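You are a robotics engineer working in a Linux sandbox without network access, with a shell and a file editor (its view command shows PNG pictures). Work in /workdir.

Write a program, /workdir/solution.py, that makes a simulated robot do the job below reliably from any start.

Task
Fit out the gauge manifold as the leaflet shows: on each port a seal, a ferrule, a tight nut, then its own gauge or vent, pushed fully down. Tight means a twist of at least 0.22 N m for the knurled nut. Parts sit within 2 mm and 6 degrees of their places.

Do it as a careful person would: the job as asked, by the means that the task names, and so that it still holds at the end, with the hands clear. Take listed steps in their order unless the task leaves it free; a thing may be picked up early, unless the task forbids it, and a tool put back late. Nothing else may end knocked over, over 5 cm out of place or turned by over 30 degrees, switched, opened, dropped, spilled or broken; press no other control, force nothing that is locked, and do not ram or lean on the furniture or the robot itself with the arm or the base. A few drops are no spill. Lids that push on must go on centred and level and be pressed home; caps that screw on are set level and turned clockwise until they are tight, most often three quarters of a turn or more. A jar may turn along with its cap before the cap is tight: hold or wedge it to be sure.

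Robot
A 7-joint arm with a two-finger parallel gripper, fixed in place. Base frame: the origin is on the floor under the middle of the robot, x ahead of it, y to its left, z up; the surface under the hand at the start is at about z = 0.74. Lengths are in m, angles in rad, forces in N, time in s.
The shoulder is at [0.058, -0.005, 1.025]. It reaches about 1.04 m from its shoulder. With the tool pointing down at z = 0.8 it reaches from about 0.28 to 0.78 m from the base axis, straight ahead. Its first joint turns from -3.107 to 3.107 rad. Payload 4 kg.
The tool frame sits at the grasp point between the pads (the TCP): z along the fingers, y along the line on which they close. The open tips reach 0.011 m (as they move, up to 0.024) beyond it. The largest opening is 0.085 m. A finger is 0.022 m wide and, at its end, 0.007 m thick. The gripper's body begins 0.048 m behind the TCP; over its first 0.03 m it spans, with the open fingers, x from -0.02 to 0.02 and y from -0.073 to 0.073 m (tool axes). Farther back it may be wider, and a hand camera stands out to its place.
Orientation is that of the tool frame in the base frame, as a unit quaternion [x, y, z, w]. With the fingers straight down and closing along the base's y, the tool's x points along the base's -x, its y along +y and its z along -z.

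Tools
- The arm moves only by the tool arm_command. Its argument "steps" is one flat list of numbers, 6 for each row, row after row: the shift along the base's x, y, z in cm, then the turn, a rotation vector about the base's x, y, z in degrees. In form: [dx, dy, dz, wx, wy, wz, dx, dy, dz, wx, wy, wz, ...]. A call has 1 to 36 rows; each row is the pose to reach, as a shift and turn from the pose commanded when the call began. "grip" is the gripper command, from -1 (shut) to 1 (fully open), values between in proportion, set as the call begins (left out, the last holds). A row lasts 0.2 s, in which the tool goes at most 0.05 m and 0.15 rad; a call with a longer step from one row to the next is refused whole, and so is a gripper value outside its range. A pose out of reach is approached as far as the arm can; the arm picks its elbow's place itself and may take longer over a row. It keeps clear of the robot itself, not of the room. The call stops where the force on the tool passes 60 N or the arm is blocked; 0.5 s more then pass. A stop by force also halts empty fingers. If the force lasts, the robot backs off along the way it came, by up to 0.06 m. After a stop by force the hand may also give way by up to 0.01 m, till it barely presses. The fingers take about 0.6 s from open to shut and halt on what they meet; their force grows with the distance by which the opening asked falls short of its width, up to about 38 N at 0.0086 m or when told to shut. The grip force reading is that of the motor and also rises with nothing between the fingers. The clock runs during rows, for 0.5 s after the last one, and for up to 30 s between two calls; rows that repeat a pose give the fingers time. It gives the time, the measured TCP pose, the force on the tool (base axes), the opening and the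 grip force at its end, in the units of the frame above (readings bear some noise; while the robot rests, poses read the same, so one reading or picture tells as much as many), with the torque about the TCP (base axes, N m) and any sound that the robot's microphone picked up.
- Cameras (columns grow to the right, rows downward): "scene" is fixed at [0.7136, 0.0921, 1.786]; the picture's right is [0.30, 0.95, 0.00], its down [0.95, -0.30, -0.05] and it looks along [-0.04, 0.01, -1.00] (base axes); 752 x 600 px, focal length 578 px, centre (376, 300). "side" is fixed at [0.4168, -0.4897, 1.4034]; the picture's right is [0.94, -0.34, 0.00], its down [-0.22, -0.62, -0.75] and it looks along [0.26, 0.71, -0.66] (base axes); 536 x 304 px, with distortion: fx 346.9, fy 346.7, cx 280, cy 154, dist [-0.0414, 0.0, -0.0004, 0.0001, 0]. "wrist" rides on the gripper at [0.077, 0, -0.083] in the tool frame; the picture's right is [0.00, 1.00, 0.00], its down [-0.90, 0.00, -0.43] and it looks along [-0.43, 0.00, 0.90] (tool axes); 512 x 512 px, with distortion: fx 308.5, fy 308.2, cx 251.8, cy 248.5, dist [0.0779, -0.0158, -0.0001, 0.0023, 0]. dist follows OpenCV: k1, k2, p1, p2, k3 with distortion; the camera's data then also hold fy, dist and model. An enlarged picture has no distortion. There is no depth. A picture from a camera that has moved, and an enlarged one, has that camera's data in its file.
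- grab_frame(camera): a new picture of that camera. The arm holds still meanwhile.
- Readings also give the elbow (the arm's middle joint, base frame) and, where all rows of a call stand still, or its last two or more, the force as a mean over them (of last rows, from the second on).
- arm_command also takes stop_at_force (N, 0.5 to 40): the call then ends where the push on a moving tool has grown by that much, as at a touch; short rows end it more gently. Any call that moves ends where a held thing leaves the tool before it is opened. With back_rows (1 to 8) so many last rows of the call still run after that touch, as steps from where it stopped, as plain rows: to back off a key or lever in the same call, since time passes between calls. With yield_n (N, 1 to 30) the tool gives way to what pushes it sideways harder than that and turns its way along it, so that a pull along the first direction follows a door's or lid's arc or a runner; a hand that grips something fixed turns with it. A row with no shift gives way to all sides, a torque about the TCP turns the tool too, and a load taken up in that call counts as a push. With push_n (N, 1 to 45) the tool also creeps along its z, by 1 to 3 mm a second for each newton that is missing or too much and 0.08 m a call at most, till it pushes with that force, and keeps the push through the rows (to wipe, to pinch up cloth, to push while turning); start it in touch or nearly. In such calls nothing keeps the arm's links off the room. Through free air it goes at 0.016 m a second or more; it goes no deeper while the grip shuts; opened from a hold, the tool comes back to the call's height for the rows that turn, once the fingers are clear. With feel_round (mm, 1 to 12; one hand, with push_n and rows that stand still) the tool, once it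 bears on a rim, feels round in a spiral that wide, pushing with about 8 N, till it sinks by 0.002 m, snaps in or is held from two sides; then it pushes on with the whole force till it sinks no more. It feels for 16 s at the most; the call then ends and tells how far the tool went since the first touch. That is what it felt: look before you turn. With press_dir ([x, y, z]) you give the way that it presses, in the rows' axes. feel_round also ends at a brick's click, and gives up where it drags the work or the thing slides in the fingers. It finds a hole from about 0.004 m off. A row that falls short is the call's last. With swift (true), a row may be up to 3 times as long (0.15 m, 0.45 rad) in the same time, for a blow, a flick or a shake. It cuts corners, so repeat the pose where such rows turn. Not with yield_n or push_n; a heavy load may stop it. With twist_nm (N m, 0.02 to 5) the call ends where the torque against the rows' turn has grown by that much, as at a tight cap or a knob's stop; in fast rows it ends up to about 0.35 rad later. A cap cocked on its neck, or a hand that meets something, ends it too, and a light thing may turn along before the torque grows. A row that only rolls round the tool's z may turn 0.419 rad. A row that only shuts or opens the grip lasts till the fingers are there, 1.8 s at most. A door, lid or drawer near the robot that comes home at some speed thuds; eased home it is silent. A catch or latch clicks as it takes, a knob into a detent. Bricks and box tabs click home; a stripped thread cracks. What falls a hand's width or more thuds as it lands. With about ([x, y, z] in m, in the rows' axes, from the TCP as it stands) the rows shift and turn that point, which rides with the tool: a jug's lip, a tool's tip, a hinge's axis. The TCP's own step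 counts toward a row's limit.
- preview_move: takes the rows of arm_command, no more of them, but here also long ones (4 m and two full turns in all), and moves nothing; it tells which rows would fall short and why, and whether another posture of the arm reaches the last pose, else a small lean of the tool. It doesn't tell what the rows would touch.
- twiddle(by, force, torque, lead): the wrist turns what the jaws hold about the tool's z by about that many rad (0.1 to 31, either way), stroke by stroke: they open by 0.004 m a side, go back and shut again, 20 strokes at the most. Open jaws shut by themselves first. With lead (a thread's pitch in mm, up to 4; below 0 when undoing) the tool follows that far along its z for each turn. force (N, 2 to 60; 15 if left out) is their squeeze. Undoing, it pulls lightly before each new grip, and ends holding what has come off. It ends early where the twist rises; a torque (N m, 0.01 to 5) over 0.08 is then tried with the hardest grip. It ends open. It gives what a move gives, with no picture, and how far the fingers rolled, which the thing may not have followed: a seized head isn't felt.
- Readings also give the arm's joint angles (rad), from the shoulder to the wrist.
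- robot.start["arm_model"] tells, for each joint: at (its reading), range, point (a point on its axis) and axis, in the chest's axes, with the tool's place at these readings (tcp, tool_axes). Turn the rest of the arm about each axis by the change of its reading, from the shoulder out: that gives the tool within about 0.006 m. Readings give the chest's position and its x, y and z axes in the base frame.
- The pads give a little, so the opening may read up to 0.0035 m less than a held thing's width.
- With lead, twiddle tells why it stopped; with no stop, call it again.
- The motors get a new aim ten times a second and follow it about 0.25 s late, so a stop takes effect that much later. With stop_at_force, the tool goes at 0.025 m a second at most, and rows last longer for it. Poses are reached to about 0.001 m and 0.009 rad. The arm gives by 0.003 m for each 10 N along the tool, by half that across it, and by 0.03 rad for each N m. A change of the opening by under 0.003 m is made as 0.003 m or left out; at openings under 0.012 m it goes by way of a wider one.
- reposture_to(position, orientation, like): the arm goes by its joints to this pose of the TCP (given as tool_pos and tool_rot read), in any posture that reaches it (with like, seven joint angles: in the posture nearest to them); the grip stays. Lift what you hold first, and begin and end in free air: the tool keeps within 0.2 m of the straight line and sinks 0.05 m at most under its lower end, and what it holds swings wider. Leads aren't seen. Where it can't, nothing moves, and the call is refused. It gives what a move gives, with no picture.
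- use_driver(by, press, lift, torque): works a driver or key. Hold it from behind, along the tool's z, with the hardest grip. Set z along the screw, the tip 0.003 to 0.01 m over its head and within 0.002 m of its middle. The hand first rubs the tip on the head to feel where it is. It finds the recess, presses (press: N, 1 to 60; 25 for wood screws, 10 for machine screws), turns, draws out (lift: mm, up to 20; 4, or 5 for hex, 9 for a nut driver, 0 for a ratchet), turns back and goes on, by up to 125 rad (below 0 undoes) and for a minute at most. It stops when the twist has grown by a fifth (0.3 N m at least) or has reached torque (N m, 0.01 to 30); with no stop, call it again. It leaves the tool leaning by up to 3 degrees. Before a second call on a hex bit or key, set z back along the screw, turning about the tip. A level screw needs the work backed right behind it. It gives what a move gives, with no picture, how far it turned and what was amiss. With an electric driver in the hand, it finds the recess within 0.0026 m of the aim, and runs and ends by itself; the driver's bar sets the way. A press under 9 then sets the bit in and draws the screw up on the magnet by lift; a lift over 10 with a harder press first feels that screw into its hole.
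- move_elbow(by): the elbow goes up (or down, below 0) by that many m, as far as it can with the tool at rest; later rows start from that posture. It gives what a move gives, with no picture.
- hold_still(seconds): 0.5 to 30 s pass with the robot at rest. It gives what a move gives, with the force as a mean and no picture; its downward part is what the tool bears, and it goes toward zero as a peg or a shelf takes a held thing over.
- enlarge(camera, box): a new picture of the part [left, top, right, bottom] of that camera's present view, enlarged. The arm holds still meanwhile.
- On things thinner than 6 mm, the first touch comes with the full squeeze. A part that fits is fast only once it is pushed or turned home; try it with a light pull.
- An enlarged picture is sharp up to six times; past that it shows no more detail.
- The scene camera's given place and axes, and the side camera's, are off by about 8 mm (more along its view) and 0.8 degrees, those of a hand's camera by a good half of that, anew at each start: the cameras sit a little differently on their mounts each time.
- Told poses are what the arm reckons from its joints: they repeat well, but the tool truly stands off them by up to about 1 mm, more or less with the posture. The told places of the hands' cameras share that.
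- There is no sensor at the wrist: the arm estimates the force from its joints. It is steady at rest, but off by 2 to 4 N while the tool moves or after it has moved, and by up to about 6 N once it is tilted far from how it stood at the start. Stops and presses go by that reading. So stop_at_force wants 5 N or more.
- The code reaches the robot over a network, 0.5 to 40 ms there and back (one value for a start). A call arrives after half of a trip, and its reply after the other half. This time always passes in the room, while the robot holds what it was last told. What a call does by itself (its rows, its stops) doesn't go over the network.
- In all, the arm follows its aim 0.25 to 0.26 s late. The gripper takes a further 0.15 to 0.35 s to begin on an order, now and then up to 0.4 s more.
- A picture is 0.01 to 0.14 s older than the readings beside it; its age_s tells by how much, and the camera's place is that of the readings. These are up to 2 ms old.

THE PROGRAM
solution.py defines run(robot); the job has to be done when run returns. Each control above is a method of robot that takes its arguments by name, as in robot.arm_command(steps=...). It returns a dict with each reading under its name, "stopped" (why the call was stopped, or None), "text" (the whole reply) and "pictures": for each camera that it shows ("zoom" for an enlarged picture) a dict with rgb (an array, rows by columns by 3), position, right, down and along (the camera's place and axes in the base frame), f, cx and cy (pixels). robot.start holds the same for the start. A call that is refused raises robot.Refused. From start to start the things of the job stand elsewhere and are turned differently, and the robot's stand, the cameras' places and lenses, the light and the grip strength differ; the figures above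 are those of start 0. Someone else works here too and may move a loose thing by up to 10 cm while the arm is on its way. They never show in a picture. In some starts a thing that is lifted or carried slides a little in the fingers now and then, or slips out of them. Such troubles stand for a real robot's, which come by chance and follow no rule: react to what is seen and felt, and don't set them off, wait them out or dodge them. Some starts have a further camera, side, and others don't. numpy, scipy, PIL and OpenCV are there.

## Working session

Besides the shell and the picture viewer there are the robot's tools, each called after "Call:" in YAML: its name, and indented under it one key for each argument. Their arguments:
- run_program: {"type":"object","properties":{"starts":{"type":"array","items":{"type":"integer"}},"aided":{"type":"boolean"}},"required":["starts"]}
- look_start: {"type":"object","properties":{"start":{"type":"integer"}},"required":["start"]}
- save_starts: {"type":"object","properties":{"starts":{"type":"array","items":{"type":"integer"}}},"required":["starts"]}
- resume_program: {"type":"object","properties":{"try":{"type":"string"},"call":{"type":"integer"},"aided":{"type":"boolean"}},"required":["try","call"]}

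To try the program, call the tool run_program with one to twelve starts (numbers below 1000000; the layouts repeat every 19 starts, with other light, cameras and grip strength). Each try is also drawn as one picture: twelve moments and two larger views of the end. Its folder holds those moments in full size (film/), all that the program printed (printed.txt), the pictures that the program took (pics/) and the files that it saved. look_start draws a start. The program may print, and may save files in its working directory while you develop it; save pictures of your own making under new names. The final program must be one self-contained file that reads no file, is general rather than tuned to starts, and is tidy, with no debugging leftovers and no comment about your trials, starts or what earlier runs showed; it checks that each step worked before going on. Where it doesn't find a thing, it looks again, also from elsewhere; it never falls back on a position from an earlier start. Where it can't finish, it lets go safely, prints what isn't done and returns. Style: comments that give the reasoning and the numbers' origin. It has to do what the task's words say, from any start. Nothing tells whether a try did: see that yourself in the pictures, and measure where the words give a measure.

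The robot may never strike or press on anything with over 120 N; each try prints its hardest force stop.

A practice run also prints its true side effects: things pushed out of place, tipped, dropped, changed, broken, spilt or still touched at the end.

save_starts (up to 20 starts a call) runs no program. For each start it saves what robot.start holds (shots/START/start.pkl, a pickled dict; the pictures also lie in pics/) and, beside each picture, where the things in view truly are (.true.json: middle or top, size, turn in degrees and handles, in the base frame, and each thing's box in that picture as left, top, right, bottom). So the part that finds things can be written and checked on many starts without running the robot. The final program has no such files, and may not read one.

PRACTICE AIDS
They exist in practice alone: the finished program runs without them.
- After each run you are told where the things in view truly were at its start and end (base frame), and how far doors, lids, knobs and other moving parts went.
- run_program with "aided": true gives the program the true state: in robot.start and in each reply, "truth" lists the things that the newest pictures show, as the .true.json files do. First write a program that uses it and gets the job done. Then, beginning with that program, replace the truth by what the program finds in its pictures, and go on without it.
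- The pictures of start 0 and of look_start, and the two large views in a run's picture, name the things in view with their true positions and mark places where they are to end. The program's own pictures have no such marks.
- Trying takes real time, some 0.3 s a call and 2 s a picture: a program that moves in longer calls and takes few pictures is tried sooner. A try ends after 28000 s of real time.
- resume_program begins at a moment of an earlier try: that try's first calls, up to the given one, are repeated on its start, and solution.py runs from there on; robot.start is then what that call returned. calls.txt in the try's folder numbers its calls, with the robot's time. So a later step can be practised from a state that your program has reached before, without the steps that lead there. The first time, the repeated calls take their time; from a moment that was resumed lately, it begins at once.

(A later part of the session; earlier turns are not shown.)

Call:
run_program:
  starts: [1012,1013,1014,1015,1016,1017,1018,1019,1020,1021,1022,1023]
  aided: false

```text
start 1012: the program ran to its end; ended at 1039 s after 498 calls; force stops 0; side effects: none; picture: runs/064_start1012/film.png
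truly, at the start (base frame, m): rubber seal middle [0.684, -0.02, 0.757], turned -67.0 degrees; brass ferrule middle [0.518, 0.404, 0.745], turned -134.0 degrees; thermal gauge middle [0.5, 0.313, 0.794], turned -74.0 degrees; rubber seal middle [0.661, 0.035, 0.757], turned -67.0 degrees; brass ferrule middle [0.674, 0.223, 0.745], turned -33.0 degrees; thermocouple gauge middle [0.731, 0.253, 0.793], turned -19.0 degrees; rubber seal middle [0.629, -0.044, 0.757], turned -67.0 degrees; brass ferrule middle [0.61, 0.686, 0.745], turned 123.0 degrees; cold cathode gauge middle [0.484, 0.513, 0.795], turned -116.0 degrees; rubber seal middle [0.605, 0.011, 0.757], turned -67.0 degrees; brass ferrule middle [0.755, 0.587, 0.745], turned -171.0 degrees; vent fitting middle [0.421, 0.324, 0.786], turned 111.0 degrees; knurled nut middle [0.686, 0.116, 0.749], turned -146.0 degrees; knurled nut middle [0.517, -0.073, 0.749], turned 29.0 degrees; knurled nut middle [0.477, 0.194, 0.749], turned -145.0 degrees; knurled nut middle [0.692, -0.133, 0.749], turned 149.0 degrees
truly, at the end (base frame, m): brass ferrule middle [0.636, 0.14, 0.817], turned -144.0 degrees; thermal gauge middle [0.635, 0.38, 0.85], turned -74.0 degrees; thermocouple gauge middle [0.635, 0.3, 0.849], turned -26.0 degrees; brass ferrule middle [0.635, 0.22, 0.817], turned 143.0 degrees; cold cathode gauge middle [0.635, 0.22, 0.851], turned -146.0 degrees; brass ferrule middle [0.635, 0.38, 0.817], turned 157.0 degrees; vent fitting middle [0.635, 0.14, 0.842], turned 111.0 degrees; knurled nut middle [0.635, 0.38, 0.817], turned -135.0 degrees; knurled nut middle [0.635, 0.22, 0.817], turned 20.0 degrees; knurled nut middle [0.635, 0.14, 0.817], turned -169.0 degrees; knurled nut middle [0.635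, 0.3, 0.817], turned 148.0 degrees; leaflet middle [0.877, 0.263, 0.873], turned -90.0 degrees; gauge holder middle [0.645, 0.56, 0.754], turned -90.0 degrees; seal board middle [0.645, -0.004, 0.747], turned -67.0 degrees

start 1013: the program ran to its end; ended at 1164 s after 555 calls; force stops 0; side effects: none; picture: runs/064_start1013/film.png
truly, at the start (base frame, m): rubber seal middle [0.689, -0.144, 0.757], turned -88.0 degrees; brass ferrule middle [0.441, 0.326, 0.745], turned -93.0 degrees; thermal gauge middle [0.497, 0.139, 0.794], turned -160.0 degrees; rubber seal middle [0.687, -0.084, 0.757], turned -88.0 degrees; brass ferrule middle [0.529, 0.355, 0.745], turned 4.0 degrees; thermocouple gauge middle [0.457, 0.38, 0.793], turned 127.0 degrees; rubber seal middle [0.629, -0.146, 0.757], turned -88.0 degrees; brass ferrule middle [0.583, 0.217, 0.745], turned 151.0 degrees; cold cathode gauge middle [0.832, 0.526, 0.795], turned 167.0 degrees; rubber seal middle [0.627, -0.086, 0.757], turned -88.0 degrees; brass ferrule middle [0.724, 0.374, 0.745], turned 67.0 degrees; vent fitting middle [0.479, 0.223, 0.786], turned -152.0 degrees; knurled nut middle [0.725, 0.162, 0.749], turned -108.0 degrees; knurled nut middle [0.526, -0.117, 0.749], turned 66.0 degrees; knurled nut middle [0.581, 0.033, 0.749], turned -144.0 degrees; knurled nut middle [0.673, -0.013, 0.749], turned 13.0 degrees
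truly, at the end (base frame, m): brass ferrule middle [0.635, 0.33, 0.817], turned -143.0 degrees; thermal gauge middle [0.635, 0.33, 0.85], turned -159.0 degrees; brass ferrule middle [0.635, 0.09, 0.817], turned 4.0 degrees; thermocouple gauge middle [0.635, 0.25, 0.849], turned 106.0 degrees; brass ferrule middle [0.635, 0.17, 0.817], turned 158.0 degrees; cold cathode gauge middle [0.635, 0.17, 0.851], turned 147.0 degrees; brass ferrule middle [0.635, 0.25, 0.817], turned 67.0 degrees; vent fitting middle [0.635, 0.09, 0.842], turned -147.0 degrees; knurled nut middle [0.635, 0.09, 0.817], turned -145.0 degrees; knurled nut middle [0.635, 0.25, 0.817], turned 50.0 degrees; knurled nut middle [0.635, 0.17, 0.817], turned -170.0 degrees; knurled nut middle [0.635, 0.33, 0.817], turned 68.0 degrees; leaflet middle [0.877, 0.189, 0.873], turned -86.0 degrees; seal board middle [0.658, -0.114, 0.747], turned -88.0 degrees; gauge holder middle [0.645, 0.51, 0.754], turned -90.0 degrees

start 1014: the program ran to its end; ended at 1065 s after 513 calls; force stops 0; side effects: none; picture: runs/064_start1014/film.png
truly, at the start (base frame, m): rubber seal middle [0.65, -0.107, 0.757], turned -114.0 degrees; brass ferrule middle [0.715, 0.207, 0.745], turned 180.0 degrees; thermal gauge middle [0.686, 0.384, 0.794], turned 75.0 degrees; rubber seal middle [0.675, -0.052, 0.757], turned -114.0 degrees; brass ferrule middle [0.518, 0.18, 0.745], turned 27.0 degrees; thermocouple gauge middle [0.787, 0.623, 0.793], turned -18.0 degrees; rubber seal middle [0.595, -0.082, 0.757], turned -114.0 degrees; brass ferrule middle [0.512, 0.375, 0.745], turned 62.0 degrees; cold cathode gauge middle [0.533, 0.541, 0.795], turned -112.0 degrees; rubber seal middle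 [0.62, -0.028, 0.757], turned -114.0 degrees; brass ferrule middle [0.449, 0.408, 0.745], turned 38.0 degrees; vent fitting middle [0.603, 0.693, 0.786], turned -112.0 degrees; knurled nut middle [0.463, 0.29, 0.749], turned 151.0 degrees; knurled nut middle [0.506, -0.116, 0.749], turned 151.0 degrees; knurled nut middle [0.56, 0.24, 0.749], turned 19.0 degrees; knurled nut middle [0.474, 0.094, 0.749], turned -164.0 degrees
truly, at the end (base frame, m): brass ferrule middle [0.635, 0.3, 0.817], turned -180.0 degrees; thermal gauge middle [0.635, 0.38, 0.85], turned 75.0 degrees; brass ferrule middle [0.635, 0.22, 0.817], turned 29.0 degrees; thermocouple gauge middle [0.635, 0.3, 0.849], turned -54.0 degrees; brass ferrule middle [0.635, 0.14, 0.817], turned 51.0 degrees; cold cathode gauge middle [0.635, 0.22, 0.851], turned -121.0 degrees; brass ferrule middle [0.636, 0.38, 0.817], turned 28.0 degrees; vent fitting middle [0.635, 0.14, 0.842], turned -83.0 degrees; knurled nut middle [0.635, 0.14, 0.817], turned 126.0 degrees; knurled nut middle [0.635, 0.3, 0.817], turned 146.0 degrees; knurled nut middle [0.635, 0.22, 0.817], turned -10.0 degrees; knurled nut middle [0.635, 0.38, 0.817], turned -171.0 degrees; leaflet middle [0.887, 0.175, 0.873], turned -101.0 degrees; gauge holder middle [0.614, 0.526, 0.754], turned -80.0 degrees

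start 1015: the program ran to its end; ended at 1029 s after 500 calls; force stops 0; side effects: none; picture: runs/064_start1015/film.png
truly, at the start (base frame, m): rubber seal middle [0.303, -0.507, 0.757], turned -164.0 degrees; brass ferrule middle [0.618, -0.319, 0.745], turned 78.0 degrees; thermal gauge middle [0.44, -0.12, 0.794], turned -170.0 degrees; rubber seal middle [0.361, -0.491, 0.757], turned -164.0 degrees; brass ferrule middle [0.603, 0.015, 0.745], turned 28.0 degrees; thermocouple gauge middle [0.726, -0.164, 0.793], turned -10.0 degrees; rubber seal middle [0.287, -0.45, 0.757], turned -164.0 degrees; brass ferrule middle [0.695, -0.282, 0.745], turned -15.0 degrees; cold cathode gauge middle [0.701, 0.109, 0.795], turned 66.0 degrees; rubber seal middle [0.345, -0.433, 0.757], turned -164.0 degrees; brass ferrule middle [0.863, 0.033, 0.745], turned 115.0 degrees; vent fitting middle [0.645, 0.05, 0.786], turned -56.0 degrees; knurled nut middle [0.515, -0.049, 0.749], turned -58.0 degrees; knurled nut middle [0.516, -0.438, 0.749], turned 34.0 degrees; knurled nut middle [0.248, -0.284, 0.749], turned 166.0 degrees; knurled nut middle [0.512, -0.237, 0.749], turned -92.0 degrees
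truly, at the end (base frame, m): rubber seal middle [0.647, -0.18, 0.81], turned -119.0 degrees; brass ferrule middle [0.478, -0.35, 0.817], turned 79.0 degrees; thermal gauge middle [0.647, -0.18, 0.85], turned -170.0 degrees; rubber seal middle [0.534, -0.294, 0.81], turned -147.0 degrees; brass ferrule middle [0.534, -0.294, 0.817], turned -1.0 degrees; thermocouple gauge middle [0.591, -0.237, 0.849], turned -20.0 degrees; rubber seal middle [0.591, -0.237, 0.81], turned -136.0 degrees; brass ferrule middle [0.591, -0.237, 0.817], turned -15.0 degrees; cold cathode gauge middle [0.534, -0.294, 0.851], turned 69.0 degrees; rubber seal middle [0.478, -0.35, 0.81], turned -151.0 degrees; brass ferrule middle [0.647, -0.18, 0.817], turned 137.0 degrees; vent fitting middle [0.478, -0.35, 0.842], turned -66.0 degrees; knurled nut middle [0.534, -0.293, 0.817], turned -99.0 degrees; knurled nut middle [0.477, -0.35, 0.817], turned -1.0 degrees; knurled nut middle [0.647, -0.18, 0.817], turned 160.0 degrees; knurled nut middle [0.59, -0.237, 0.817], turned -118.0 degrees

start 1016: the program ran to its end; ended at 1037 s after 495 calls; force stops 0; side effects: none; picture: runs/064_start1016/film.png
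truly, at the start (base frame, m): rubber seal middle [0.732, -0.23, 0.757], turned -77.0 degrees; brass ferrule middle [0.6, 0.011, 0.745], turned -89.0 degrees; thermal gauge middle [0.693, 0.35, 0.794], turned -173.0 degrees; rubber seal middle [0.719, -0.171, 0.757], turned -77.0 degrees; brass ferrule middle [0.754, 0.297, 0.745], turned 123.0 degrees; thermocouple gauge middle [0.493, 0.288, 0.793], turned -170.0 degrees; rubber seal middle [0.674, -0.243, 0.757], turned -77.0 degrees; brass ferrule middle [0.768, 0.156, 0.745], turned -41.0 degrees; cold cathode gauge middle [0.869, 0.441, 0.795], turned -90.0 degrees; rubber seal middle [0.66, -0.185, 0.757], turned -77.0 degrees; brass ferrule middle [0.631, 0.287, 0.745], turned -85.0 degrees; vent fitting middle [0.599, 0.372, 0.786], turned 10.0 degrees; knurled nut middle [0.546, 0.016, 0.749], turned 11.0 degrees; knurled nut middle [0.507, -0.142, 0.749], turned 40.0 degrees; knurled nut middle [0.562, -0.058, 0.749], turned 20.0 degrees; knurled nut middle [0.755, -0.064, 0.749], turned -35.0 degrees
truly, at the end (base frame, m): rubber seal middle [0.685, 0.15, 0.81], turned -79.0 degrees; brass ferrule middle [0.685, -0.01, 0.817], turned -89.0 degrees; thermal gauge middle [0.685, 0.23, 0.85], turned -160.0 degrees; rubber seal middle [0.685, 0.069, 0.81], turned -88.0 degrees; brass ferrule middle [0.685, 0.23, 0.817], turned 75.0 degrees; thermocouple gauge middle [0.685, 0.15, 0.849], turned 170.0 degrees; rubber seal middle [0.685, 0.23, 0.81], turned -79.0 degrees; brass ferrule middle [0.685, 0.07, 0.817], turned -41.0 degrees; cold cathode gauge middle [0.685, 0.07, 0.851], turned -66.0 degrees; rubber seal middle [0.685, -0.01, 0.81], turned -76.0 degrees; brass ferrule middle [0.685, 0.15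, 0.817], turned -144.0 degrees; vent fitting middle [0.685, -0.01, 0.842], turned 9.0 degrees; knurled nut middle [0.685, 0.23, 0.817], turned -10.0 degrees; knurled nut middle [0.685, 0.15, 0.817], turned 19.0 degrees; knurled nut middle [0.685, -0.01, 0.817], turned -8.0 degrees; knurled nut middle [0.685, 0.07, 0.817], turned -56.0 degrees

start 1017: the program ran to its end; ended at 1047 s after 490 calls; force stops 0; side effects: none; picture: runs/064_start1017/film.png
truly, at the start (base frame, m): rubber seal middle [0.674, -0.267, 0.757], turned -77.0 degrees; brass ferrule middle [0.53, 0.326, 0.745], turned 81.0 degrees; thermal gauge middle [0.758, 0.216, 0.794], turned 149.0 degrees; rubber seal middle [0.66, -0.209, 0.757], turned -77.0 degrees; brass ferrule middle [0.596, 0.065, 0.745], turned 21.0 degrees; thermocouple gauge middle [0.476, 0.046, 0.793], turned 165.0 degrees; rubber seal middle [0.616, -0.281, 0.757], turned -77.0 degrees; brass ferrule middle [0.77, 0.057, 0.745], turned -173.0 degrees; cold cathode gauge middle [0.56, 0.138, 0.795], turned 76.0 degrees; rubber seal middle [0.602, -0.223, 0.757], turned -77.0 degrees; brass ferrule middle [0.821, 0.427, 0.745], turned -154.0 degrees; vent fitting middle [0.821, 0.364, 0.786], turned 72.0 degrees; knurled nut middle [0.548, -0.07, 0.749], turned 34.0 degrees; knurled nut middle [0.582, 0.238, 0.749], turned -29.0 degrees; knurled nut middle [0.805, -0.32, 0.749], turned 141.0 degrees; knurled nut middle [0.497, -0.186, 0.749], turned 109.0 degrees
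truly, at the end (base frame, m): brass ferrule middle [0.685, 0.1, 0.817], turned 81.0 degrees; thermal gauge middle [0.685, 0.18, 0.85], turned 150.0 degrees; thermocouple gauge middle [0.685, 0.1, 0.849], turned -151.0 degrees; brass ferrule middle [0.685, -0.06, 0.817], turned -172.0 degrees; cold cathode gauge middle [0.685, 0.02, 0.851], turned 56.0 degrees; brass ferrule middle [0.685, 0.18, 0.817], turned 146.0 degrees; vent fitting middle [0.685, -0.06, 0.842], turned 83.0 degrees; knurled nut middle [0.685, 0.02, 0.817], turned 27.0 degrees; knurled nut middle [0.685, -0.06, 0.817], turned -75.0 degrees; knurled nut middle [0.685, 0.18, 0.817], turned 111.0 degrees; knurled nut middle [0.685, 0.1, 0.817], turned 88.0 degrees; leaflet middle [0.932, 0.039, 0.873], turned -96.0 degrees; seal board middle [0.638, -0.245, 0.747], turned -77.0 degrees

start 1018: the program ran to its end; ended at 1077 s after 533 calls; force stops 0; side effects: none; picture: runs/064_start1018/film.png
truly, at the start (base frame, m): rubber seal middle [0.642, -0.217, 0.757], turned -93.0 degrees; brass ferrule middle [0.629, 0.117, 0.745], turned -102.0 degrees; thermal gauge middle [0.659, 0.309, 0.794], turned 102.0 degrees; rubber seal middle [0.644, -0.157, 0.757], turned -93.0 degrees; brass ferrule middle [0.489, 0.114, 0.745], turned 121.0 degrees; thermocouple gauge middle [0.489, 0.478, 0.793], turned 53.0 degrees; rubber seal middle [0.582, -0.214, 0.757], turned -93.0 degrees; brass ferrule middle [0.396, 0.302, 0.745], turned 70.0 degrees; cold cathode gauge middle [0.458, 0.312, 0.795], turned -94.0 degrees; rubber seal middle [0.585, -0.154, 0.757], turned -93.0 degrees; brass ferrule middle [0.466, -0.004, 0.745], turned 132.0 degrees; vent fitting middle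 [0.785, 0.376, 0.786], turned 1.0 degrees; knurled nut middle [0.52, -0.074, 0.749], turned -10.0 degrees; knurled nut middle [0.564, 0.292, 0.749], turned 34.0 degrees; knurled nut middle [0.481, 0.246, 0.749], turned -174.0 degrees; knurled nut middle [0.481, -0.185, 0.749], turned -20.0 degrees
truly, at the end (base frame, m): rubber seal middle [0.585, 0.229, 0.81], turned -68.0 degrees; brass ferrule middle [0.585, 0.15, 0.817], turned -103.0 degrees; thermal gauge middle [0.585, 0.23, 0.85], turned 96.0 degrees; rubber seal middle [0.585, 0.07, 0.81], turned -90.0 degrees; brass ferrule middle [0.585, 0.07, 0.817], turned 121.0 degrees; thermocouple gauge middle [0.585, 0.15, 0.849], turned 64.0 degrees; rubber seal middle [0.585, 0.149, 0.81], turned -70.0 degrees; brass ferrule middle [0.585, 0.23, 0.817], turned 95.0 degrees; cold cathode gauge middle [0.585, 0.07, 0.851], turned -94.0 degrees; rubber seal middle [0.585, -0.01, 0.81], turned -91.0 degrees; brass ferrule middle [0.585, -0.01, 0.817], turned 134.0 degrees; vent fitting middle [0.585, -0.01, 0.842], turned 0.0 degrees; knurled nut middle [0.585, -0.01, 0.817], turned -40.0 degrees; knurled nut middle [0.585, 0.15, 0.817], turned -82.0 degrees; knurled nut middle [0.585, 0.23, 0.817], turned -166.0 degrees; knurled nut middle [0.585, 0.07, 0.817], turned -44.0 degrees

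start 1019: the program ran to its end; ended at 1507 s after 883 calls; force stops 0; side effects: none; picture: runs/064_start1019/film.png
truly, at the start (base frame, m): rubber seal middle [0.729, -0.082, 0.757], turned -74.0 degrees; brass ferrule middle [0.543, 0.226, 0.745], turned -26.0 degrees; thermal gauge middle [0.398, 0.524, 0.76], turned -121.0 degrees; rubber seal middle [0.712, -0.024, 0.757], turned -74.0 degrees; brass ferrule middle [0.695, 0.172, 0.745], turned 153.0 degrees; thermocouple gauge middle [0.373, 0.459, 0.793], turned -63.0 degrees; rubber seal middle [0.671, -0.098, 0.757], turned -74.0 degrees; brass ferrule middle [0.667, 0.41, 0.745], turned 112.0 degrees; cold cathode gauge middle [0.476, 0.417, 0.765], turned -116.0 degrees; rubber seal middle [0.655, -0.04, 0.757], turned -74.0 degrees; brass ferrule middle [0.455, 0.185, 0.745], turned 35.0 degrees; vent fitting middle [0.344, 0.621, 0.754], turned -162.0 degrees; knurled nut middle [0.517, 0.043, 0.749], turned -105.0 degrees; knurled nut middle [0.411, 0.349, 0.749], turned -148.0 degrees; knurled nut middle [0.651, 0.093, 0.749], turned -177.0 degrees; knurled nut middle [0.436, -0.048, 0.749], turned -61.0 degrees
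truly, at the end (base frame, m): brass ferrule middle [0.586, 0.38, 0.817], turned -6.0 degrees; thermal gauge middle [0.585, 0.38, 0.85], turned 96.0 degrees; brass ferrule middle [0.585, 0.14, 0.817], turned 152.0 degrees; thermocouple gauge middle [0.585, 0.3, 0.849], turned -93.0 degrees; brass ferrule middle [0.585, 0.3, 0.817], turned 111.0 degrees; cold cathode gauge middle [0.585, 0.22, 0.851], turned -96.0 degrees; brass ferrule middle [0.585, 0.22, 0.817], turned -6.0 degrees; vent fitting middle [0.585, 0.14, 0.842], turned 154.0 degrees; knurled nut middle [0.585, 0.3, 0.817], turned -74.0 degrees; knurled nut middle [0.585, 0.14, 0.817], turned -177.0 degrees; knurled nut middle [0.585, 0.22, 0.817], turned 152.0 degrees; knurled nut middle [0.585, 0.38, 0.817], turned -79.0 degrees; seal board middle [0.692, -0.061, 0.747], turned -74.0 degrees; leaflet middle [0.841, 0.347, 0.873], turned -91.0 degrees

start 1020: the program ran to its end; ended at 1072 s after 510 calls; force stops 0; side effects: none; picture: runs/064_start1020/film.png
truly, at the start (base frame, m): rubber seal middle [0.734, -0.182, 0.757], turned -113.0 degrees; brass ferrule middle [0.585, 0.008, 0.745], turned -151.0 degrees; thermal gauge middle [0.589, 0.123, 0.794], turned 118.0 degrees; rubber seal middle [0.758, -0.127, 0.757], turned -113.0 degrees; brass ferrule middle [0.773, 0.216, 0.745], turned -120.0 degrees; thermocouple gauge middle [0.571, 0.254, 0.793], turned 16.0 degrees; rubber seal middle [0.679, -0.159, 0.757], turned -113.0 degrees; brass ferrule middle [0.526, 0.128, 0.745], turned -133.0 degrees; cold cathode gauge middle [0.776, 0.462, 0.795], turned -6.0 degrees; rubber seal middle [0.702, -0.104, 0.757], turned -113.0 degrees; brass ferrule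 middle [0.549, 0.479, 0.745], turned -141.0 degrees; vent fitting middle [0.576, 0.41, 0.786], turned 172.0 degrees; knurled nut middle [0.767, 0.321, 0.749], turned 138.0 degrees; knurled nut middle [0.771, 0.005, 0.749], turned -141.0 degrees; knurled nut middle [0.56, -0.064, 0.749], turned -141.0 degrees; knurled nut middle [0.75, 0.11, 0.749], turned -48.0 degrees
truly, at the end (base frame, m): brass ferrule middle [0.686, 0.04, 0.817], turned -154.0 degrees; thermal gauge middle [0.685, 0.28, 0.85], turned 120.0 degrees; brass ferrule middle [0.686, 0.12, 0.817], turned -120.0 degrees; thermocouple gauge middle [0.685, 0.2, 0.849], turned 6.0 degrees; brass ferrule middle [0.685, 0.2, 0.817], turned -134.0 degrees; cold cathode gauge middle [0.685, 0.12, 0.851], turned 15.0 degrees; brass ferrule middle [0.685, 0.28, 0.817], turned -122.0 degrees; vent fitting middle [0.685, 0.04, 0.842], turned 160.0 degrees; knurled nut middle [0.685, 0.2, 0.817], turned 92.0 degrees; knurled nut middle [0.685, 0.04, 0.817], turned -157.0 degrees; knurled nut middle [0.685, 0.12, 0.817], turned -160.0 degrees; knurled nut middle [0.685, 0.28, 0.817], turned -42.0 degrees; leaflet middle [0.937, 0.227, 0.873], turned -86.0 degrees; seal board middle [0.718, -0.143, 0.747], turned -113.0 degrees; gauge holder middle [0.689, 0.445, 0.754], turned -83.0 degrees

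start 1021: the program ran to its end; ended at 1218 s after 650 calls; force stops 0; side effects: none; picture: runs/064_start1021/film.png
truly, at the start (base frame, m): rubber seal middle [0.627, -0.187, 0.757], turned -93.0 degrees; brass ferrule middle [0.568, 0.089, 0.745], turned 124.0 degrees; thermal gauge middle [0.545, 0.254, 0.794], turned -43.0 degrees; rubber seal middle [0.63, -0.127, 0.757], turned -93.0 degrees; brass ferrule middle [0.519, 0.056, 0.745], turned 5.0 degrees; thermocouple gauge middle [0.558, 0.423, 0.793], turned -57.0 degrees; rubber seal middle [0.567, -0.184, 0.757], turned -93.0 degrees; brass ferrule middle [0.581, 0.349, 0.745], turned -104.0 degrees; cold cathode gauge middle [0.749, 0.149, 0.795], turned -83.0 degrees; rubber seal middle [0.57, -0.124, 0.757], turned -93.0 degrees; brass ferrule middle [0.854, 0.237, 0.745], turned -164.0 degrees; vent fitting middle [0.639, 0.261, 0.786], turned 131.0 degrees; knurled nut middle [0.493, -0.151, 0.749], turned 15.0 degrees; knurled nut middle [0.47, -0.275, 0.749], turned 122.0 degrees; knurled nut middle [0.75, -0.144, 0.749], turned 36.0 degrees; knurled nut middle [0.561, -0.261, 0.749], turned -123.0 degrees
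truly, at the end (base frame, m): rubber seal middle [0.685, 0.1, 0.81], turned -91.0 degrees; brass ferrule middle [0.685, -0.06, 0.817], turned 123.0 degrees; thermal gauge middle [0.685, 0.18, 0.85], turned 162.0 degrees; rubber seal middle [0.685, 0.02, 0.81], turned -89.0 degrees; brass ferrule middle [0.685, 0.02, 0.817], turned 5.0 degrees; thermocouple gauge middle [0.685, 0.1, 0.849], turned -37.0 degrees; rubber seal middle [0.685, 0.18, 0.81], turned -90.0 degrees; cold cathode gauge middle [0.685, 0.02, 0.851], turned -82.0 degrees; rubber seal middle [0.685, -0.06, 0.81], turned -90.0 degrees; brass ferrule middle [0.685, 0.18, 0.817], turned -170.0 degrees; vent fitting middle [0.685, -0.06, 0.842], turned 124.0 degrees; knurled nut middle [0.685, -0.06, 0.817], turned 46.0 degrees; knurled nut middle [0.685, 0.02, 0.817], turned 108.0 degrees; knurled nut middle [0.685, 0.18, 0.817], turned -25.0 degrees; knurled nut middle [0.685, 0.1, 0.817], turned -90.0 degrees; gauge holder middle [0.695, 0.36, 0.754], turned -90.0 degrees

start 1022: the program ran to its end; ended at 1034 s after 500 calls; force stops 0; side effects: none; picture: runs/064_start1022/film.png
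truly, at the start (base frame, m): rubber seal middle [0.727, -0.2, 0.757], turned -99.0 degrees; brass ferrule middle [0.55, -0.07, 0.745], turned -33.0 degrees; thermal gauge middle [0.64, 0.527, 0.794], turned -82.0 degrees; rubber seal middle [0.736, -0.141, 0.757], turned -99.0 degrees; brass ferrule middle [0.563, 0.08, 0.745], turned -140.0 degrees; thermocouple gauge middle [0.575, 0.234, 0.793], turned -18.0 degrees; rubber seal middle [0.668, -0.191, 0.757], turned -99.0 degrees; brass ferrule middle [0.766, 0.222, 0.745], turned 42.0 degrees; cold cathode gauge middle [0.755, 0.303, 0.795], turned -104.0 degrees; rubber seal middle [0.677, -0.132, 0.757], turned -99.0 degrees; brass ferrule middle [0.483, 0.323, 0.745], turned -24.0 degrees; vent fitting middle [0.495, 0.424, 0.786], turned 6.0 degrees; knurled nut middle [0.461, -0.043, 0.749], turned 99.0 degrees; knurled nut middle [0.633, 0.099, 0.749], turned -66.0 degrees; knurled nut middle [0.554, -0.154, 0.749], turned 163.0 degrees; knurled nut middle [0.566, 0.001, 0.749], turned -30.0 degrees
truly, at the end (base frame, m): brass ferrule middle [0.685, 0.07, 0.817], turned -33.0 degrees; thermal gauge middle [0.685, 0.23, 0.85], turned -101.0 degrees; rubber seal middle [0.685, 0.07, 0.81], turned -100.0 degrees; brass ferrule middle [0.685, -0.01, 0.817], turned -140.0 degrees; thermocouple gauge middle [0.685, 0.15, 0.849], turned -28.0 degrees; brass ferrule middle [0.685, 0.23, 0.817], turned 33.0 degrees; cold cathode gauge middle [0.685, 0.07, 0.851], turned -104.0 degrees; rubber seal middle [0.685, -0.01, 0.81], turned -101.0 degrees; brass ferrule middle [0.685, 0.15, 0.817], turned -24.0 degrees; vent fitting middle [0.685, -0.01, 0.842], turned 6.0 degrees; knurled nut middle [0.685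, 0.23, 0.817], turned 73.0 degrees; knurled nut middle [0.685, 0.15, 0.817], turned -88.0 degrees; knurled nut middle [0.685, 0.07, 0.817], turned 123.0 degrees; knurled nut middle [0.685, -0.01, 0.817], turned -56.0 degrees; gauge holder middle [0.695, 0.41, 0.754], turned -90.0 degrees; leaflet middle [0.917, 0.014, 0.873], turned -93.0 degrees

start 1023: the program ran to its end; ended at 1185 s after 565 calls; force stops 0; side effects: none; picture: runs/064_start1023/film.png
truly, at the start (base frame, m): rubber seal middle [0.665, -0.076, 0.757], turned -58.0 degrees; brass ferrule middle [0.416, 0.224, 0.745], turned 170.0 degrees; thermal gauge middle [0.473, 0.514, 0.794], turned -101.0 degrees; rubber seal middle [0.633, -0.025, 0.757], turned -58.0 degrees; brass ferrule middle [0.684, 0.231, 0.745], turned 63.0 degrees; thermocouple gauge middle [0.544, 0.392, 0.793], turned 31.0 degrees; rubber seal middle [0.614, -0.108, 0.757], turned -58.0 degrees; brass ferrule middle [0.572, 0.231, 0.745], turned 33.0 degrees; cold cathode gauge middle [0.531, 0.313, 0.795], turned 143.0 degrees; rubber seal middle [0.582, -0.057, 0.757], turned -58.0 degrees; brass ferrule middle [0.464, 0.267, 0.745], turned 166.0 degrees; vent fitting middle [0.591, 0.636, 0.786], turned -7.0 degrees; knurled nut middle [0.484, 0.087, 0.749], turned 70.0 degrees; knurled nut middle [0.549, 0.149, 0.749], turned -99.0 degrees; knurled nut middle [0.468, -0.142, 0.749], turned -74.0 degrees; knurled nut middle [0.501, -0.049, 0.749], turned 3.0 degrees
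truly, at the end (base frame, m): brass ferrule middle [0.635, 0.33, 0.817], turned 170.0 degrees; thermal gauge middle [0.635, 0.33, 0.85], turned -101.0 degrees; thermocouple gauge middle [0.635, 0.25, 0.849], turned 10.0 degrees; brass ferrule middle [0.635, 0.25, 0.817], turned 54.0 degrees; cold cathode gauge middle [0.635, 0.17, 0.851], turned 143.0 degrees; brass ferrule middle [0.635, 0.17, 0.817], turned 166.0 degrees; vent fitting middle [0.635, 0.09, 0.842], turned -6.0 degrees; knurled nut middle [0.635, 0.33, 0.817], turned 163.0 degrees; knurled nut middle [0.635, 0.09, 0.817], turned -118.0 degrees; knurled nut middle [0.635, 0.25, 0.817], turned -85.0 degrees; knurled nut middle [0.635, 0.17, 0.817], turned -26.0 degrees; seal board middle [0.623, -0.067, 0.747], turned -58.0 degrees; leaflet middle [0.888, 0.134, 0.873], turned -81.0 degrees
```

```bash
cd /workdir; for d in runs/064_*; do echo "$d: $(cat $d/printed.txt | tr '\n' ' ') | left-the-tool: $(grep -c 'left the tool' $d/calls.txt)"; done; ls runs/064_start1019; head -5 runs/064_start1019/calls.txt | cut -c1-250; cat dev/calls.py
```

```text
runs/064_start1012:  | left-the-tool: 0
runs/064_start1013:  | left-the-tool: 0
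runs/064_start1014:  | left-the-tool: 0
runs/064_start1015:  | left-the-tool: 0
runs/064_start1016:  | left-the-tool: 0
runs/064_start1017:  | left-the-tool: 0
runs/064_start1018:  | left-the-tool: 0
runs/064_start1019:  | left-the-tool: 0
runs/064_start1020:  | left-the-tool: 0
runs/064_start1021:  | left-the-tool: 0
runs/064_start1022:  | left-the-tool: 0
runs/064_start1023:  | left-the-tool: 0
calls.txt
film
film.png
pics
printed.txt
solution.py
1 8.4 s reposture_to
2 8.4 s enlarge
3 10.4 s arm_command
4 10.5 s enlarge
5 10.5 s enlarge
import sys; sys.path.insert(0,'dev')
from drops import *
R=light(sys.argv[1])
for i in range(int(sys.argv[2]),int(sys.argv[3])+1):
    n,kw,o=R[i]
    if n=='enlarge': print(i,n); continue
    st=np.array(kw.get('steps',[0]*6)).reshape(-1,6)
    print(i,n,len(st),st[-1].round(1),{k:v for k,v in kw.items() if k not in('steps','like','orientation')},'t',o.get('time_s'),o.get('tool_pos'),'w',o.get('width'),'F',o.get('ft_force'),'q',np.round(o.get('joint angles',0),2),(o.get('stopped') or o.get('refused') or '')[:60])
    if len(sys.argv)>4: print(st.round(2)); print(o['text'][-500:])
```

View /workdir/runs/064_start1019/film.png

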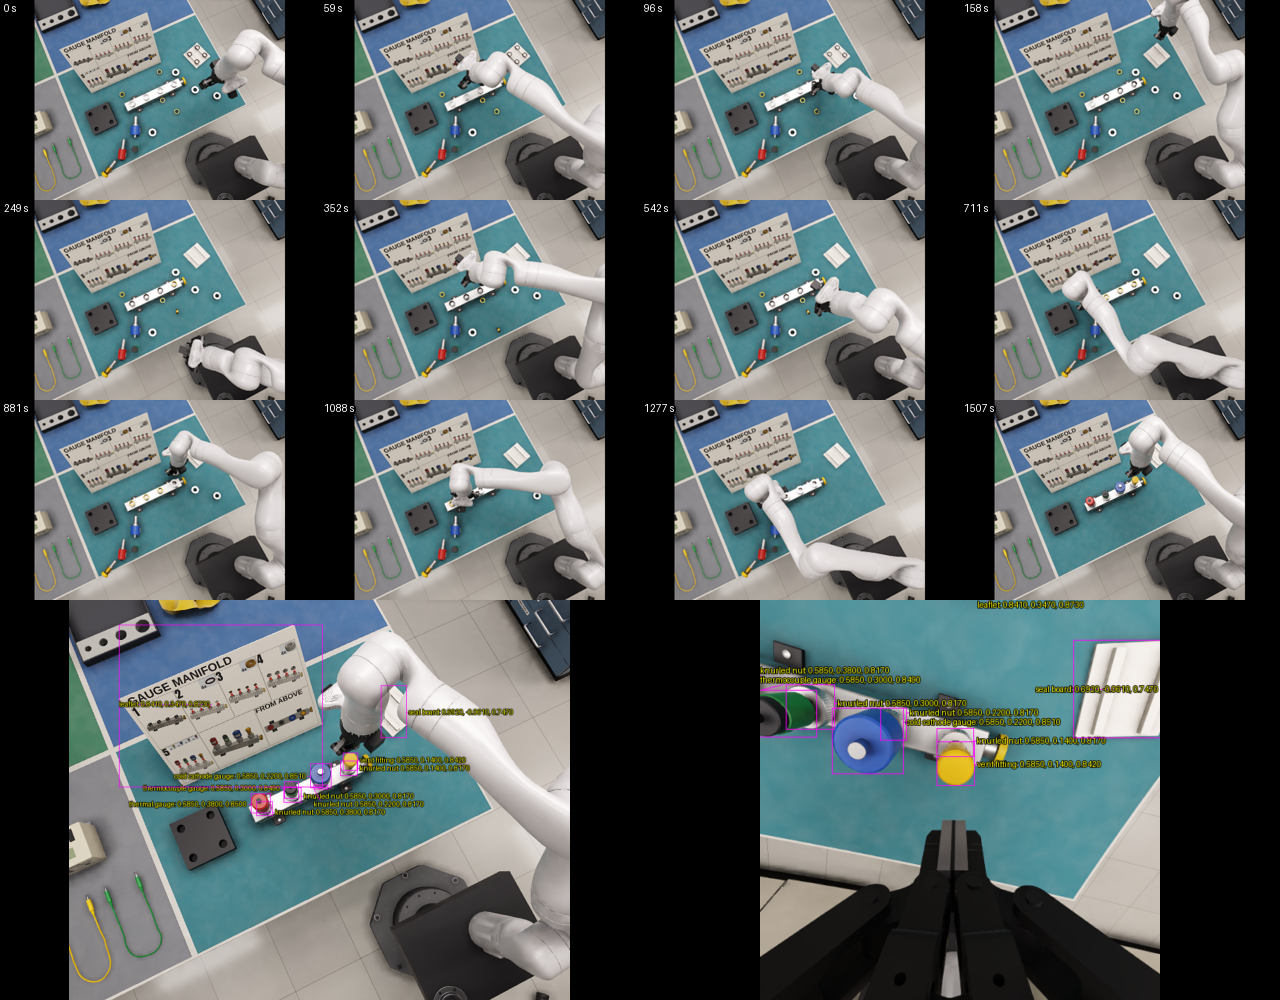

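```bash
cd /workdir; ls runs/064_start1019/pics | wc -l; ls runs/064_start1019/pics | head -20; ls runs/064_start1019/film; awk '{printf "%s:%s:%s ", $1,$2,substr($4,1,3)} NR%12==0{print ""}' runs/064_start1019/calls.txt | sed -n 1,45p; cat dev/mont.py
```

```text
676
000_scene.json
000_scene.png
000_side.json
000_side.png
000_wrist.json
000_wrist.png
003_zoom.json
003_zoom.png
005_zoom.json
005_zoom.png
006_zoom.json
006_zoom.png
008_zoom.json
008_zoom.png
009_zoom.json
009_zoom.png
012_zoom.json
012_zoom.png
013_zoom.json
013_zoom.png
00_0s.png
01_59s.png
02_96s.png
03_158s.png
04_249s.png
05_352s.png
06_542s.png
07_711s.png
08_881s.png
09_1088s.png
10_1277s.png
11_1507s.png
1:8.4:rep 2:8.4:enl 3:10.4:arm 4:10.5:enl 5:10.5:enl 6:12.2:arm 7:12.2:enl 8:12.3:enl 9:15.8:arm 10:15.8:enl 11:15.8:enl 12:22.2:arm 
13:22.2:enl 14:22.2:enl 15:24.9:arm 16:25.0:enl 17:25.0:enl 18:28.5:arm 19:28.5:enl 20:28.6:enl 21:37.4:arm 22:42.9:arm 23:45.0:arm 24:46.5:arm 
25:49.4:arm 26:49.4:enl 27:49.5:enl 28:51.7:arm 29:51.7:enl 30:54.2:arm 31:54.2:enl 32:58.8:arm 33:58.8:enl 34:61.5:arm 35:61.5:enl 36:65.7:arm 
37:65.7:enl 38:68.1:arm 39:68.1:enl 40:73.9:arm 41:73.9:enl 42:76.3:arm 43:76.3:enl 44:79.3:arm 45:80.4:arm 46:82.5:arm 47:84.7:arm 48:84.7:enl 
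49:84.8:enl 50:86.8:arm 51:90.1:arm 52:91.2:arm 53:92.3:arm 54:94.2:arm 55:95.8:arm 56:95.8:enl 57:98.3:arm 58:98.3:enl 59:100.5:arm 60:100.5:enl 
61:103.3:arm 62:104.6:arm 63:106.7:arm 64:109.3:arm 65:109.3:enl 66:109.4:enl 67:111.4:arm 68:114.7:arm 69:116.1:arm 70:117.2:arm 71:119.2:arm 72:120.7:arm 
73:120.8:enl 74:123.7:arm 75:123.7:enl 76:125.9:arm 77:125.9:enl 78:128.7:arm 79:129.8:arm 80:131.9:arm 81:135.1:arm 82:135.1:enl 83:135.2:enl 84:137.2:arm 
85:140.5:arm 86:141.8:arm 87:142.9:arm 88:144.8:arm 89:146.6:arm 90:146.6:enl 91:149.9:arm 92:150.0:enl 93:152.4:arm 94:152.5:enl 95:155.2:arm 96:156.3:arm 
97:158.4:arm 98:162.0:arm 99:162.0:enl 100:162.1:enl 101:164.1:arm 102:167.4:arm 103:168.5:arm 104:169.6:arm 105:171.6:arm 106:173.3:arm 107:173.3:enl 108:176.1:arm 
109:176.1:enl 110:178.6:arm 111:178.6:enl 112:181.4:arm 113:183.1:arm 114:185.4:arm 115:187.2:arm 116:187.2:enl 117:187.6:enl 118:189.6:arm 119:193.8:arm 120:194.9:arm 
121:196.0:arm 122:197.9:arm 123:199.8:arm 124:199.8:enl 125:201.7:arm 126:201.7:enl 127:204.3:arm 128:204.3:enl 129:207.1:arm 130:208.7:arm 131:210.6:arm 132:211.5:arm 
133:213.5:arm 134:213.5:enl 135:215.7:arm 136:215.7:enl 137:217.3:arm 138:217.3:enl 139:219.9:arm 140:219.9:enl 141:223.9:arm 142:223.9:enl 143:227.0:arm 144:227.0:enl 
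145:229.5:arm 146:229.6:enl 147:233.0:arm 148:233.0:enl 149:235.9:arm 150:235.9:enl 151:240.0:arm 152:240.0:enl 153:243.3:arm 154:243.3:enl 155:245.9:arm 156:245.9:enl 
157:249.0:arm 158:249.1:enl 159:252.2:arm 160:252.2:enl 161:254.9:arm 162:254.9:enl 163:257.9:arm 164:257.9:enl 165:258.0:enl 166:258.0:enl 167:258.0:enl 168:258.0:enl 
169:258.1:enl 170:260.4:arm 171:260.4:enl 172:260.4:enl 173:260.5:enl 174:260.5:enl 175:260.5:enl 176:260.6:enl 177:264.4:arm 178:264.4:enl 179:264.5:enl 180:264.5:enl 
181:264.5:enl 182:264.5:enl 183:264.6:enl 184:267.3:arm 185:267.4:enl 186:267.4:enl 187:267.4:enl 188:267.4:enl 189:267.4:enl 190:267.5:enl 191:269.2:arm 192:269.3:enl 
193:272.1:arm 194:274.4:arm 195:277.9:arm 196:279.2:arm 197:281.6:arm 198:283.1:arm 199:285.5:arm 200:290.4:arm 201:291.6:arm 202:292.7:arm 203:295.0:arm 204:297.5:arm 
205:301.4:arm 206:303.8:arm 207:306.3:arm 208:306.3:enl 209:308.9:arm 210:308.9:enl 211:310.5:arm 212:310.5:enl 213:313.0:arm 214:313.0:enl 215:317.0:arm 216:317.0:enl 
217:319.9:arm 218:319.9:enl 219:322.4:arm 220:322.4:enl 221:326.0:arm 222:326.0:enl 223:329.3:arm 224:329.4:enl 225:333.4:arm 226:333.4:enl 227:336.7:arm 228:336.7:enl 
229:339.1:arm 230:339.2:enl 231:342.3:arm 232:342.3:enl 233:345.5:arm 234:345.5:enl 235:348.5:arm 236:348.5:enl 237:351.5:arm 238:351.5:enl 239:351.6:enl 240:351.6:enl 
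241:351.6:enl 242:351.6:enl 243:351.7:enl 244:354.0:arm 245:354.0:enl 246:354.1:enl 247:354.1:enl 248:354.1:enl 249:354.1:enl 250:354.2:enl 251:357.2:arm 252:357.9:arm 
253:365.2:rep 254:367.0:arm 255:367.0:enl 256:369.2:arm 257:369.2:enl 258:370.8:arm 259:370.8:enl 260:373.4:arm 261:373.4:enl 262:377.3:arm 263:377.3:enl 264:380.2:arm 
265:380.2:enl 266:382.8:arm 267:382.8:enl 268:386.2:arm 269:386.2:enl 270:389.2:arm 271:389.2:enl 272:393.4:arm 273:393.4:enl 274:396.6:arm 275:396.6:enl 276:399.2:arm 
277:399.2:enl 278:402.4:arm 279:402.4:enl 280:405.5:arm 281:405.6:enl 282:408.5:arm 283:408.5:enl 284:411.5:arm 285:411.5:enl 286:411.5:enl 287:411.5:enl 288:411.6:enl 
289:411.6:enl 290:411.6:enl 291:414.0:arm 292:414.0:enl 293:414.0:enl 294:414.0:enl 295:414.1:enl 296:414.1:enl 297:414.1:enl 298:417.9:arm 299:417.9:enl 300:417.9:enl 
301:417.9:enl 302:417.9:enl 303:418.0:enl 304:418.0:enl 305:420.8:arm 306:420.8:enl 307:420.8:enl 308:420.8:enl 309:420.9:enl 310:420.9:enl 311:420.9:enl 312:423.1:arm 
313:423.1:enl 314:423.1:enl 315:423.1:enl 316:423.2:enl 317:423.2:enl 318:423.2:enl 319:426.2:arm 320:426.2:enl 321:426.2:enl 322:426.2:enl 323:426.3:enl 324:426.3:enl 
325:426.3:enl 326:429.8:arm 327:429.8:enl 328:429.8:enl 329:429.8:enl 330:429.8:enl 331:429.9:enl 332:429.9:enl 333:433.8:arm 334:433.9:enl 335:433.9:enl 336:433.9:enl 
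337:433.9:enl 338:433.9:enl 339:434.0:enl 340:437.1:arm 341:437.2:enl 342:437.2:enl 343:437.2:enl 344:437.2:enl 345:437.2:enl 346:437.3:enl 347:439.6:arm 348:439.7:enl 
349:439.7:enl 350:439.7:enl 351:439.7:enl 352:439.8:enl 353:439.8:enl 354:443.2:arm 355:443.2:enl 356:443.2:enl 357:443.2:enl 358:443.2:enl 359:443.3:enl 360:443.3:enl 
361:445.2:arm 362:445.2:enl 363:447.6:arm 364:449.9:arm 365:453.4:arm 366:454.6:arm 367:456.9:arm 368:458.2:arm 369:460.6:arm 370:465.5:arm 371:466.7:arm 372:467.8:arm 
373:470.1:arm 374:472.5:arm 375:476.4:arm 376:478.7:arm 377:481.3:arm 378:481.3:enl 379:483.9:arm 380:483.9:enl 381:485.5:arm 382:485.5:enl 383:488.1:arm 384:488.1:enl 
385:492.2:arm 386:492.2:enl 387:495.2:arm 388:495.2:enl 389:497.9:arm 390:497.9:enl 391:501.4:arm 392:501.5:enl 393:504.9:arm 394:505.0:enl 395:509.0:arm 396:509.0:enl 
397:512.6:arm 398:512.6:enl 399:515.2:arm 400:515.2:enl 401:518.8:arm 402:518.8:enl 403:522.0:arm 404:522.0:enl 405:525.0:arm 406:525.1:enl 407:528.1:arm 408:528.1:enl 
409:528.1:enl 410:528.1:enl 411:528.1:enl 412:528.2:enl 413:528.2:enl 414:530.6:arm 415:530.6:enl 416:530.6:enl 417:530.6:enl 418:530.7:enl 419:530.7:enl 420:530.7:enl 
421:533.9:arm 422:534.9:arm 423:542.2:rep 424:544.0:arm 425:544.0:enl 426:546.2:arm 427:546.3:enl 428:547.8:arm 429:547.8:enl 430:550.4:arm 431:550.4:enl 432:554.3:arm 
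433:554.4:enl 434:557.3:arm 435:557.4:enl 436:559.9:arm 437:559.9:enl 438:563.5:arm 439:563.5:enl 440:566.4:arm 441:566.4:enl 442:570.5:arm 443:570.5:enl 444:574.0:arm 
445:574.0:enl 446:576.4:arm 447:576.4:enl 448:579.5:arm 449:579.6:enl 450:582.7:arm 451:582.7:enl 452:585.9:arm 453:585.9:enl 454:588.9:arm 455:588.9:enl 456:589.0:enl 
457:589.0:enl 458:589.0:enl 459:589.0:enl 460:589.0:enl 461:591.4:arm 462:591.4:enl 463:591.5:enl 464:591.5:enl 465:591.5:enl 466:591.5:enl 467:591.5:enl 468:595.3:arm 
469:595.4:enl 470:595.4:enl 471:595.4:enl 472:595.4:enl 473:595.4:enl 474:595.5:enl 475:598.2:arm 476:598.3:enl 477:598.3:enl 478:598.3:enl 479:598.3:enl 480:598.3:enl 
481:598.4:enl 482:599.9:arm 483:600.0:enl 484:602.1:arm 485:604.4:arm 486:608.0:arm 487:609.1:arm 488:611.4:arm 489:612.8:arm 490:615.1:arm 491:620.0:arm 492:621.2:arm 
493:622.7:arm 494:625.0:arm 495:627.1:arm 496:631.1:arm 497:633.4:arm 498:636.0:arm 499:636.0:enl 500:638.9:arm 501:639.0:enl 502:642.0:arm 503:642.0:enl 504:644.8:arm 
505:646.4:arm 506:648.7:arm 507:650.3:arm 508:650.3:enl 509:650.6:enl 510:652.6:arm 511:656.8:arm 512:658.3:arm 513:659.2:arm 514:661.1:arm 515:662.6:arm 516:662.7:enl 
517:665.2:arm 518:665.2:enl 519:667.8:arm 520:667.8:enl 521:670.6:arm 522:672.5:arm 523:674.8:arm 524:676.8:arm 525:676.8:enl 526:677.2:enl 527:679.2:arm 528:683.3:arm 
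529:684.8:arm 530:685.9:arm 531:687.8:arm 532:689.1:arm 533:689.1:enl 534:692.0:arm 535:692.0:enl 536:694.9:arm 537:694.9:enl 538:696.9:arm 539:699.6:arm 540:702.3:arm 
import pickle, numpy as np, cv2, sys
def load(i): return pickle.load(open(f'/workdir/shots/{i}/start.pkl','rb'))
if __name__=='__main__':
    for k in range(0,19,4):
        ims=[]
        for i in range(k,k+4):
            if i>18: ims.append(np.zeros_like(ims[0])); continue
            s=load(i); im=s['pictures']['scene']['rgb'][:,:,::-1].copy()
            print(i,im.shape,list(s['pictures']),s['tool_pos'],s['tool_rot'],np.round(s['pictures']['scene']['position'],2),s['pictures']['scene']['f'],s['pictures']['wrist']['f'],s['pictures']['wrist']['rgb'].shape, s['joint angles'])
            im=cv2.resize(im,(752,600))
            cv2.putText(im,str(i),(10,30),0,1,(0,0,255),2); ims.append(im)
        cv2.imwrite(f'v/m{k}.png',np.vstack([np.hstack(ims[:2]),np.hstack(ims[2:])]))
```

```bash
cd /workdir; cat > dev/pm.py <<'E'
import sys,cv2,numpy as np,glob
run=sys.argv[1]; ims=[]
for n in sys.argv[2:]:
    f=glob.glob(f'/workdir/runs/{run}/pics/{int(n):03d}_*.png')
    im=cv2.resize(cv2.imread(f[0]),(400,400)) if f else np.zeros((400,400,3),np.uint8)
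    cv2.putText(im,n,(8,26),0,0.8,(0,0,255),2); ims.append(im)
while len(ims)%4: ims.append(np.zeros_like(ims[0]))
cv2.imwrite('/workdir/v/a.png',np.vstack([np.hstack(ims[i:i+4]) for i in range(0,len(ims),4)]))
E
python3 dev/pm.py 064_start1019 129 135 193 209 211 362 379 381 484 500 502 504
```

```text
(no output)
```

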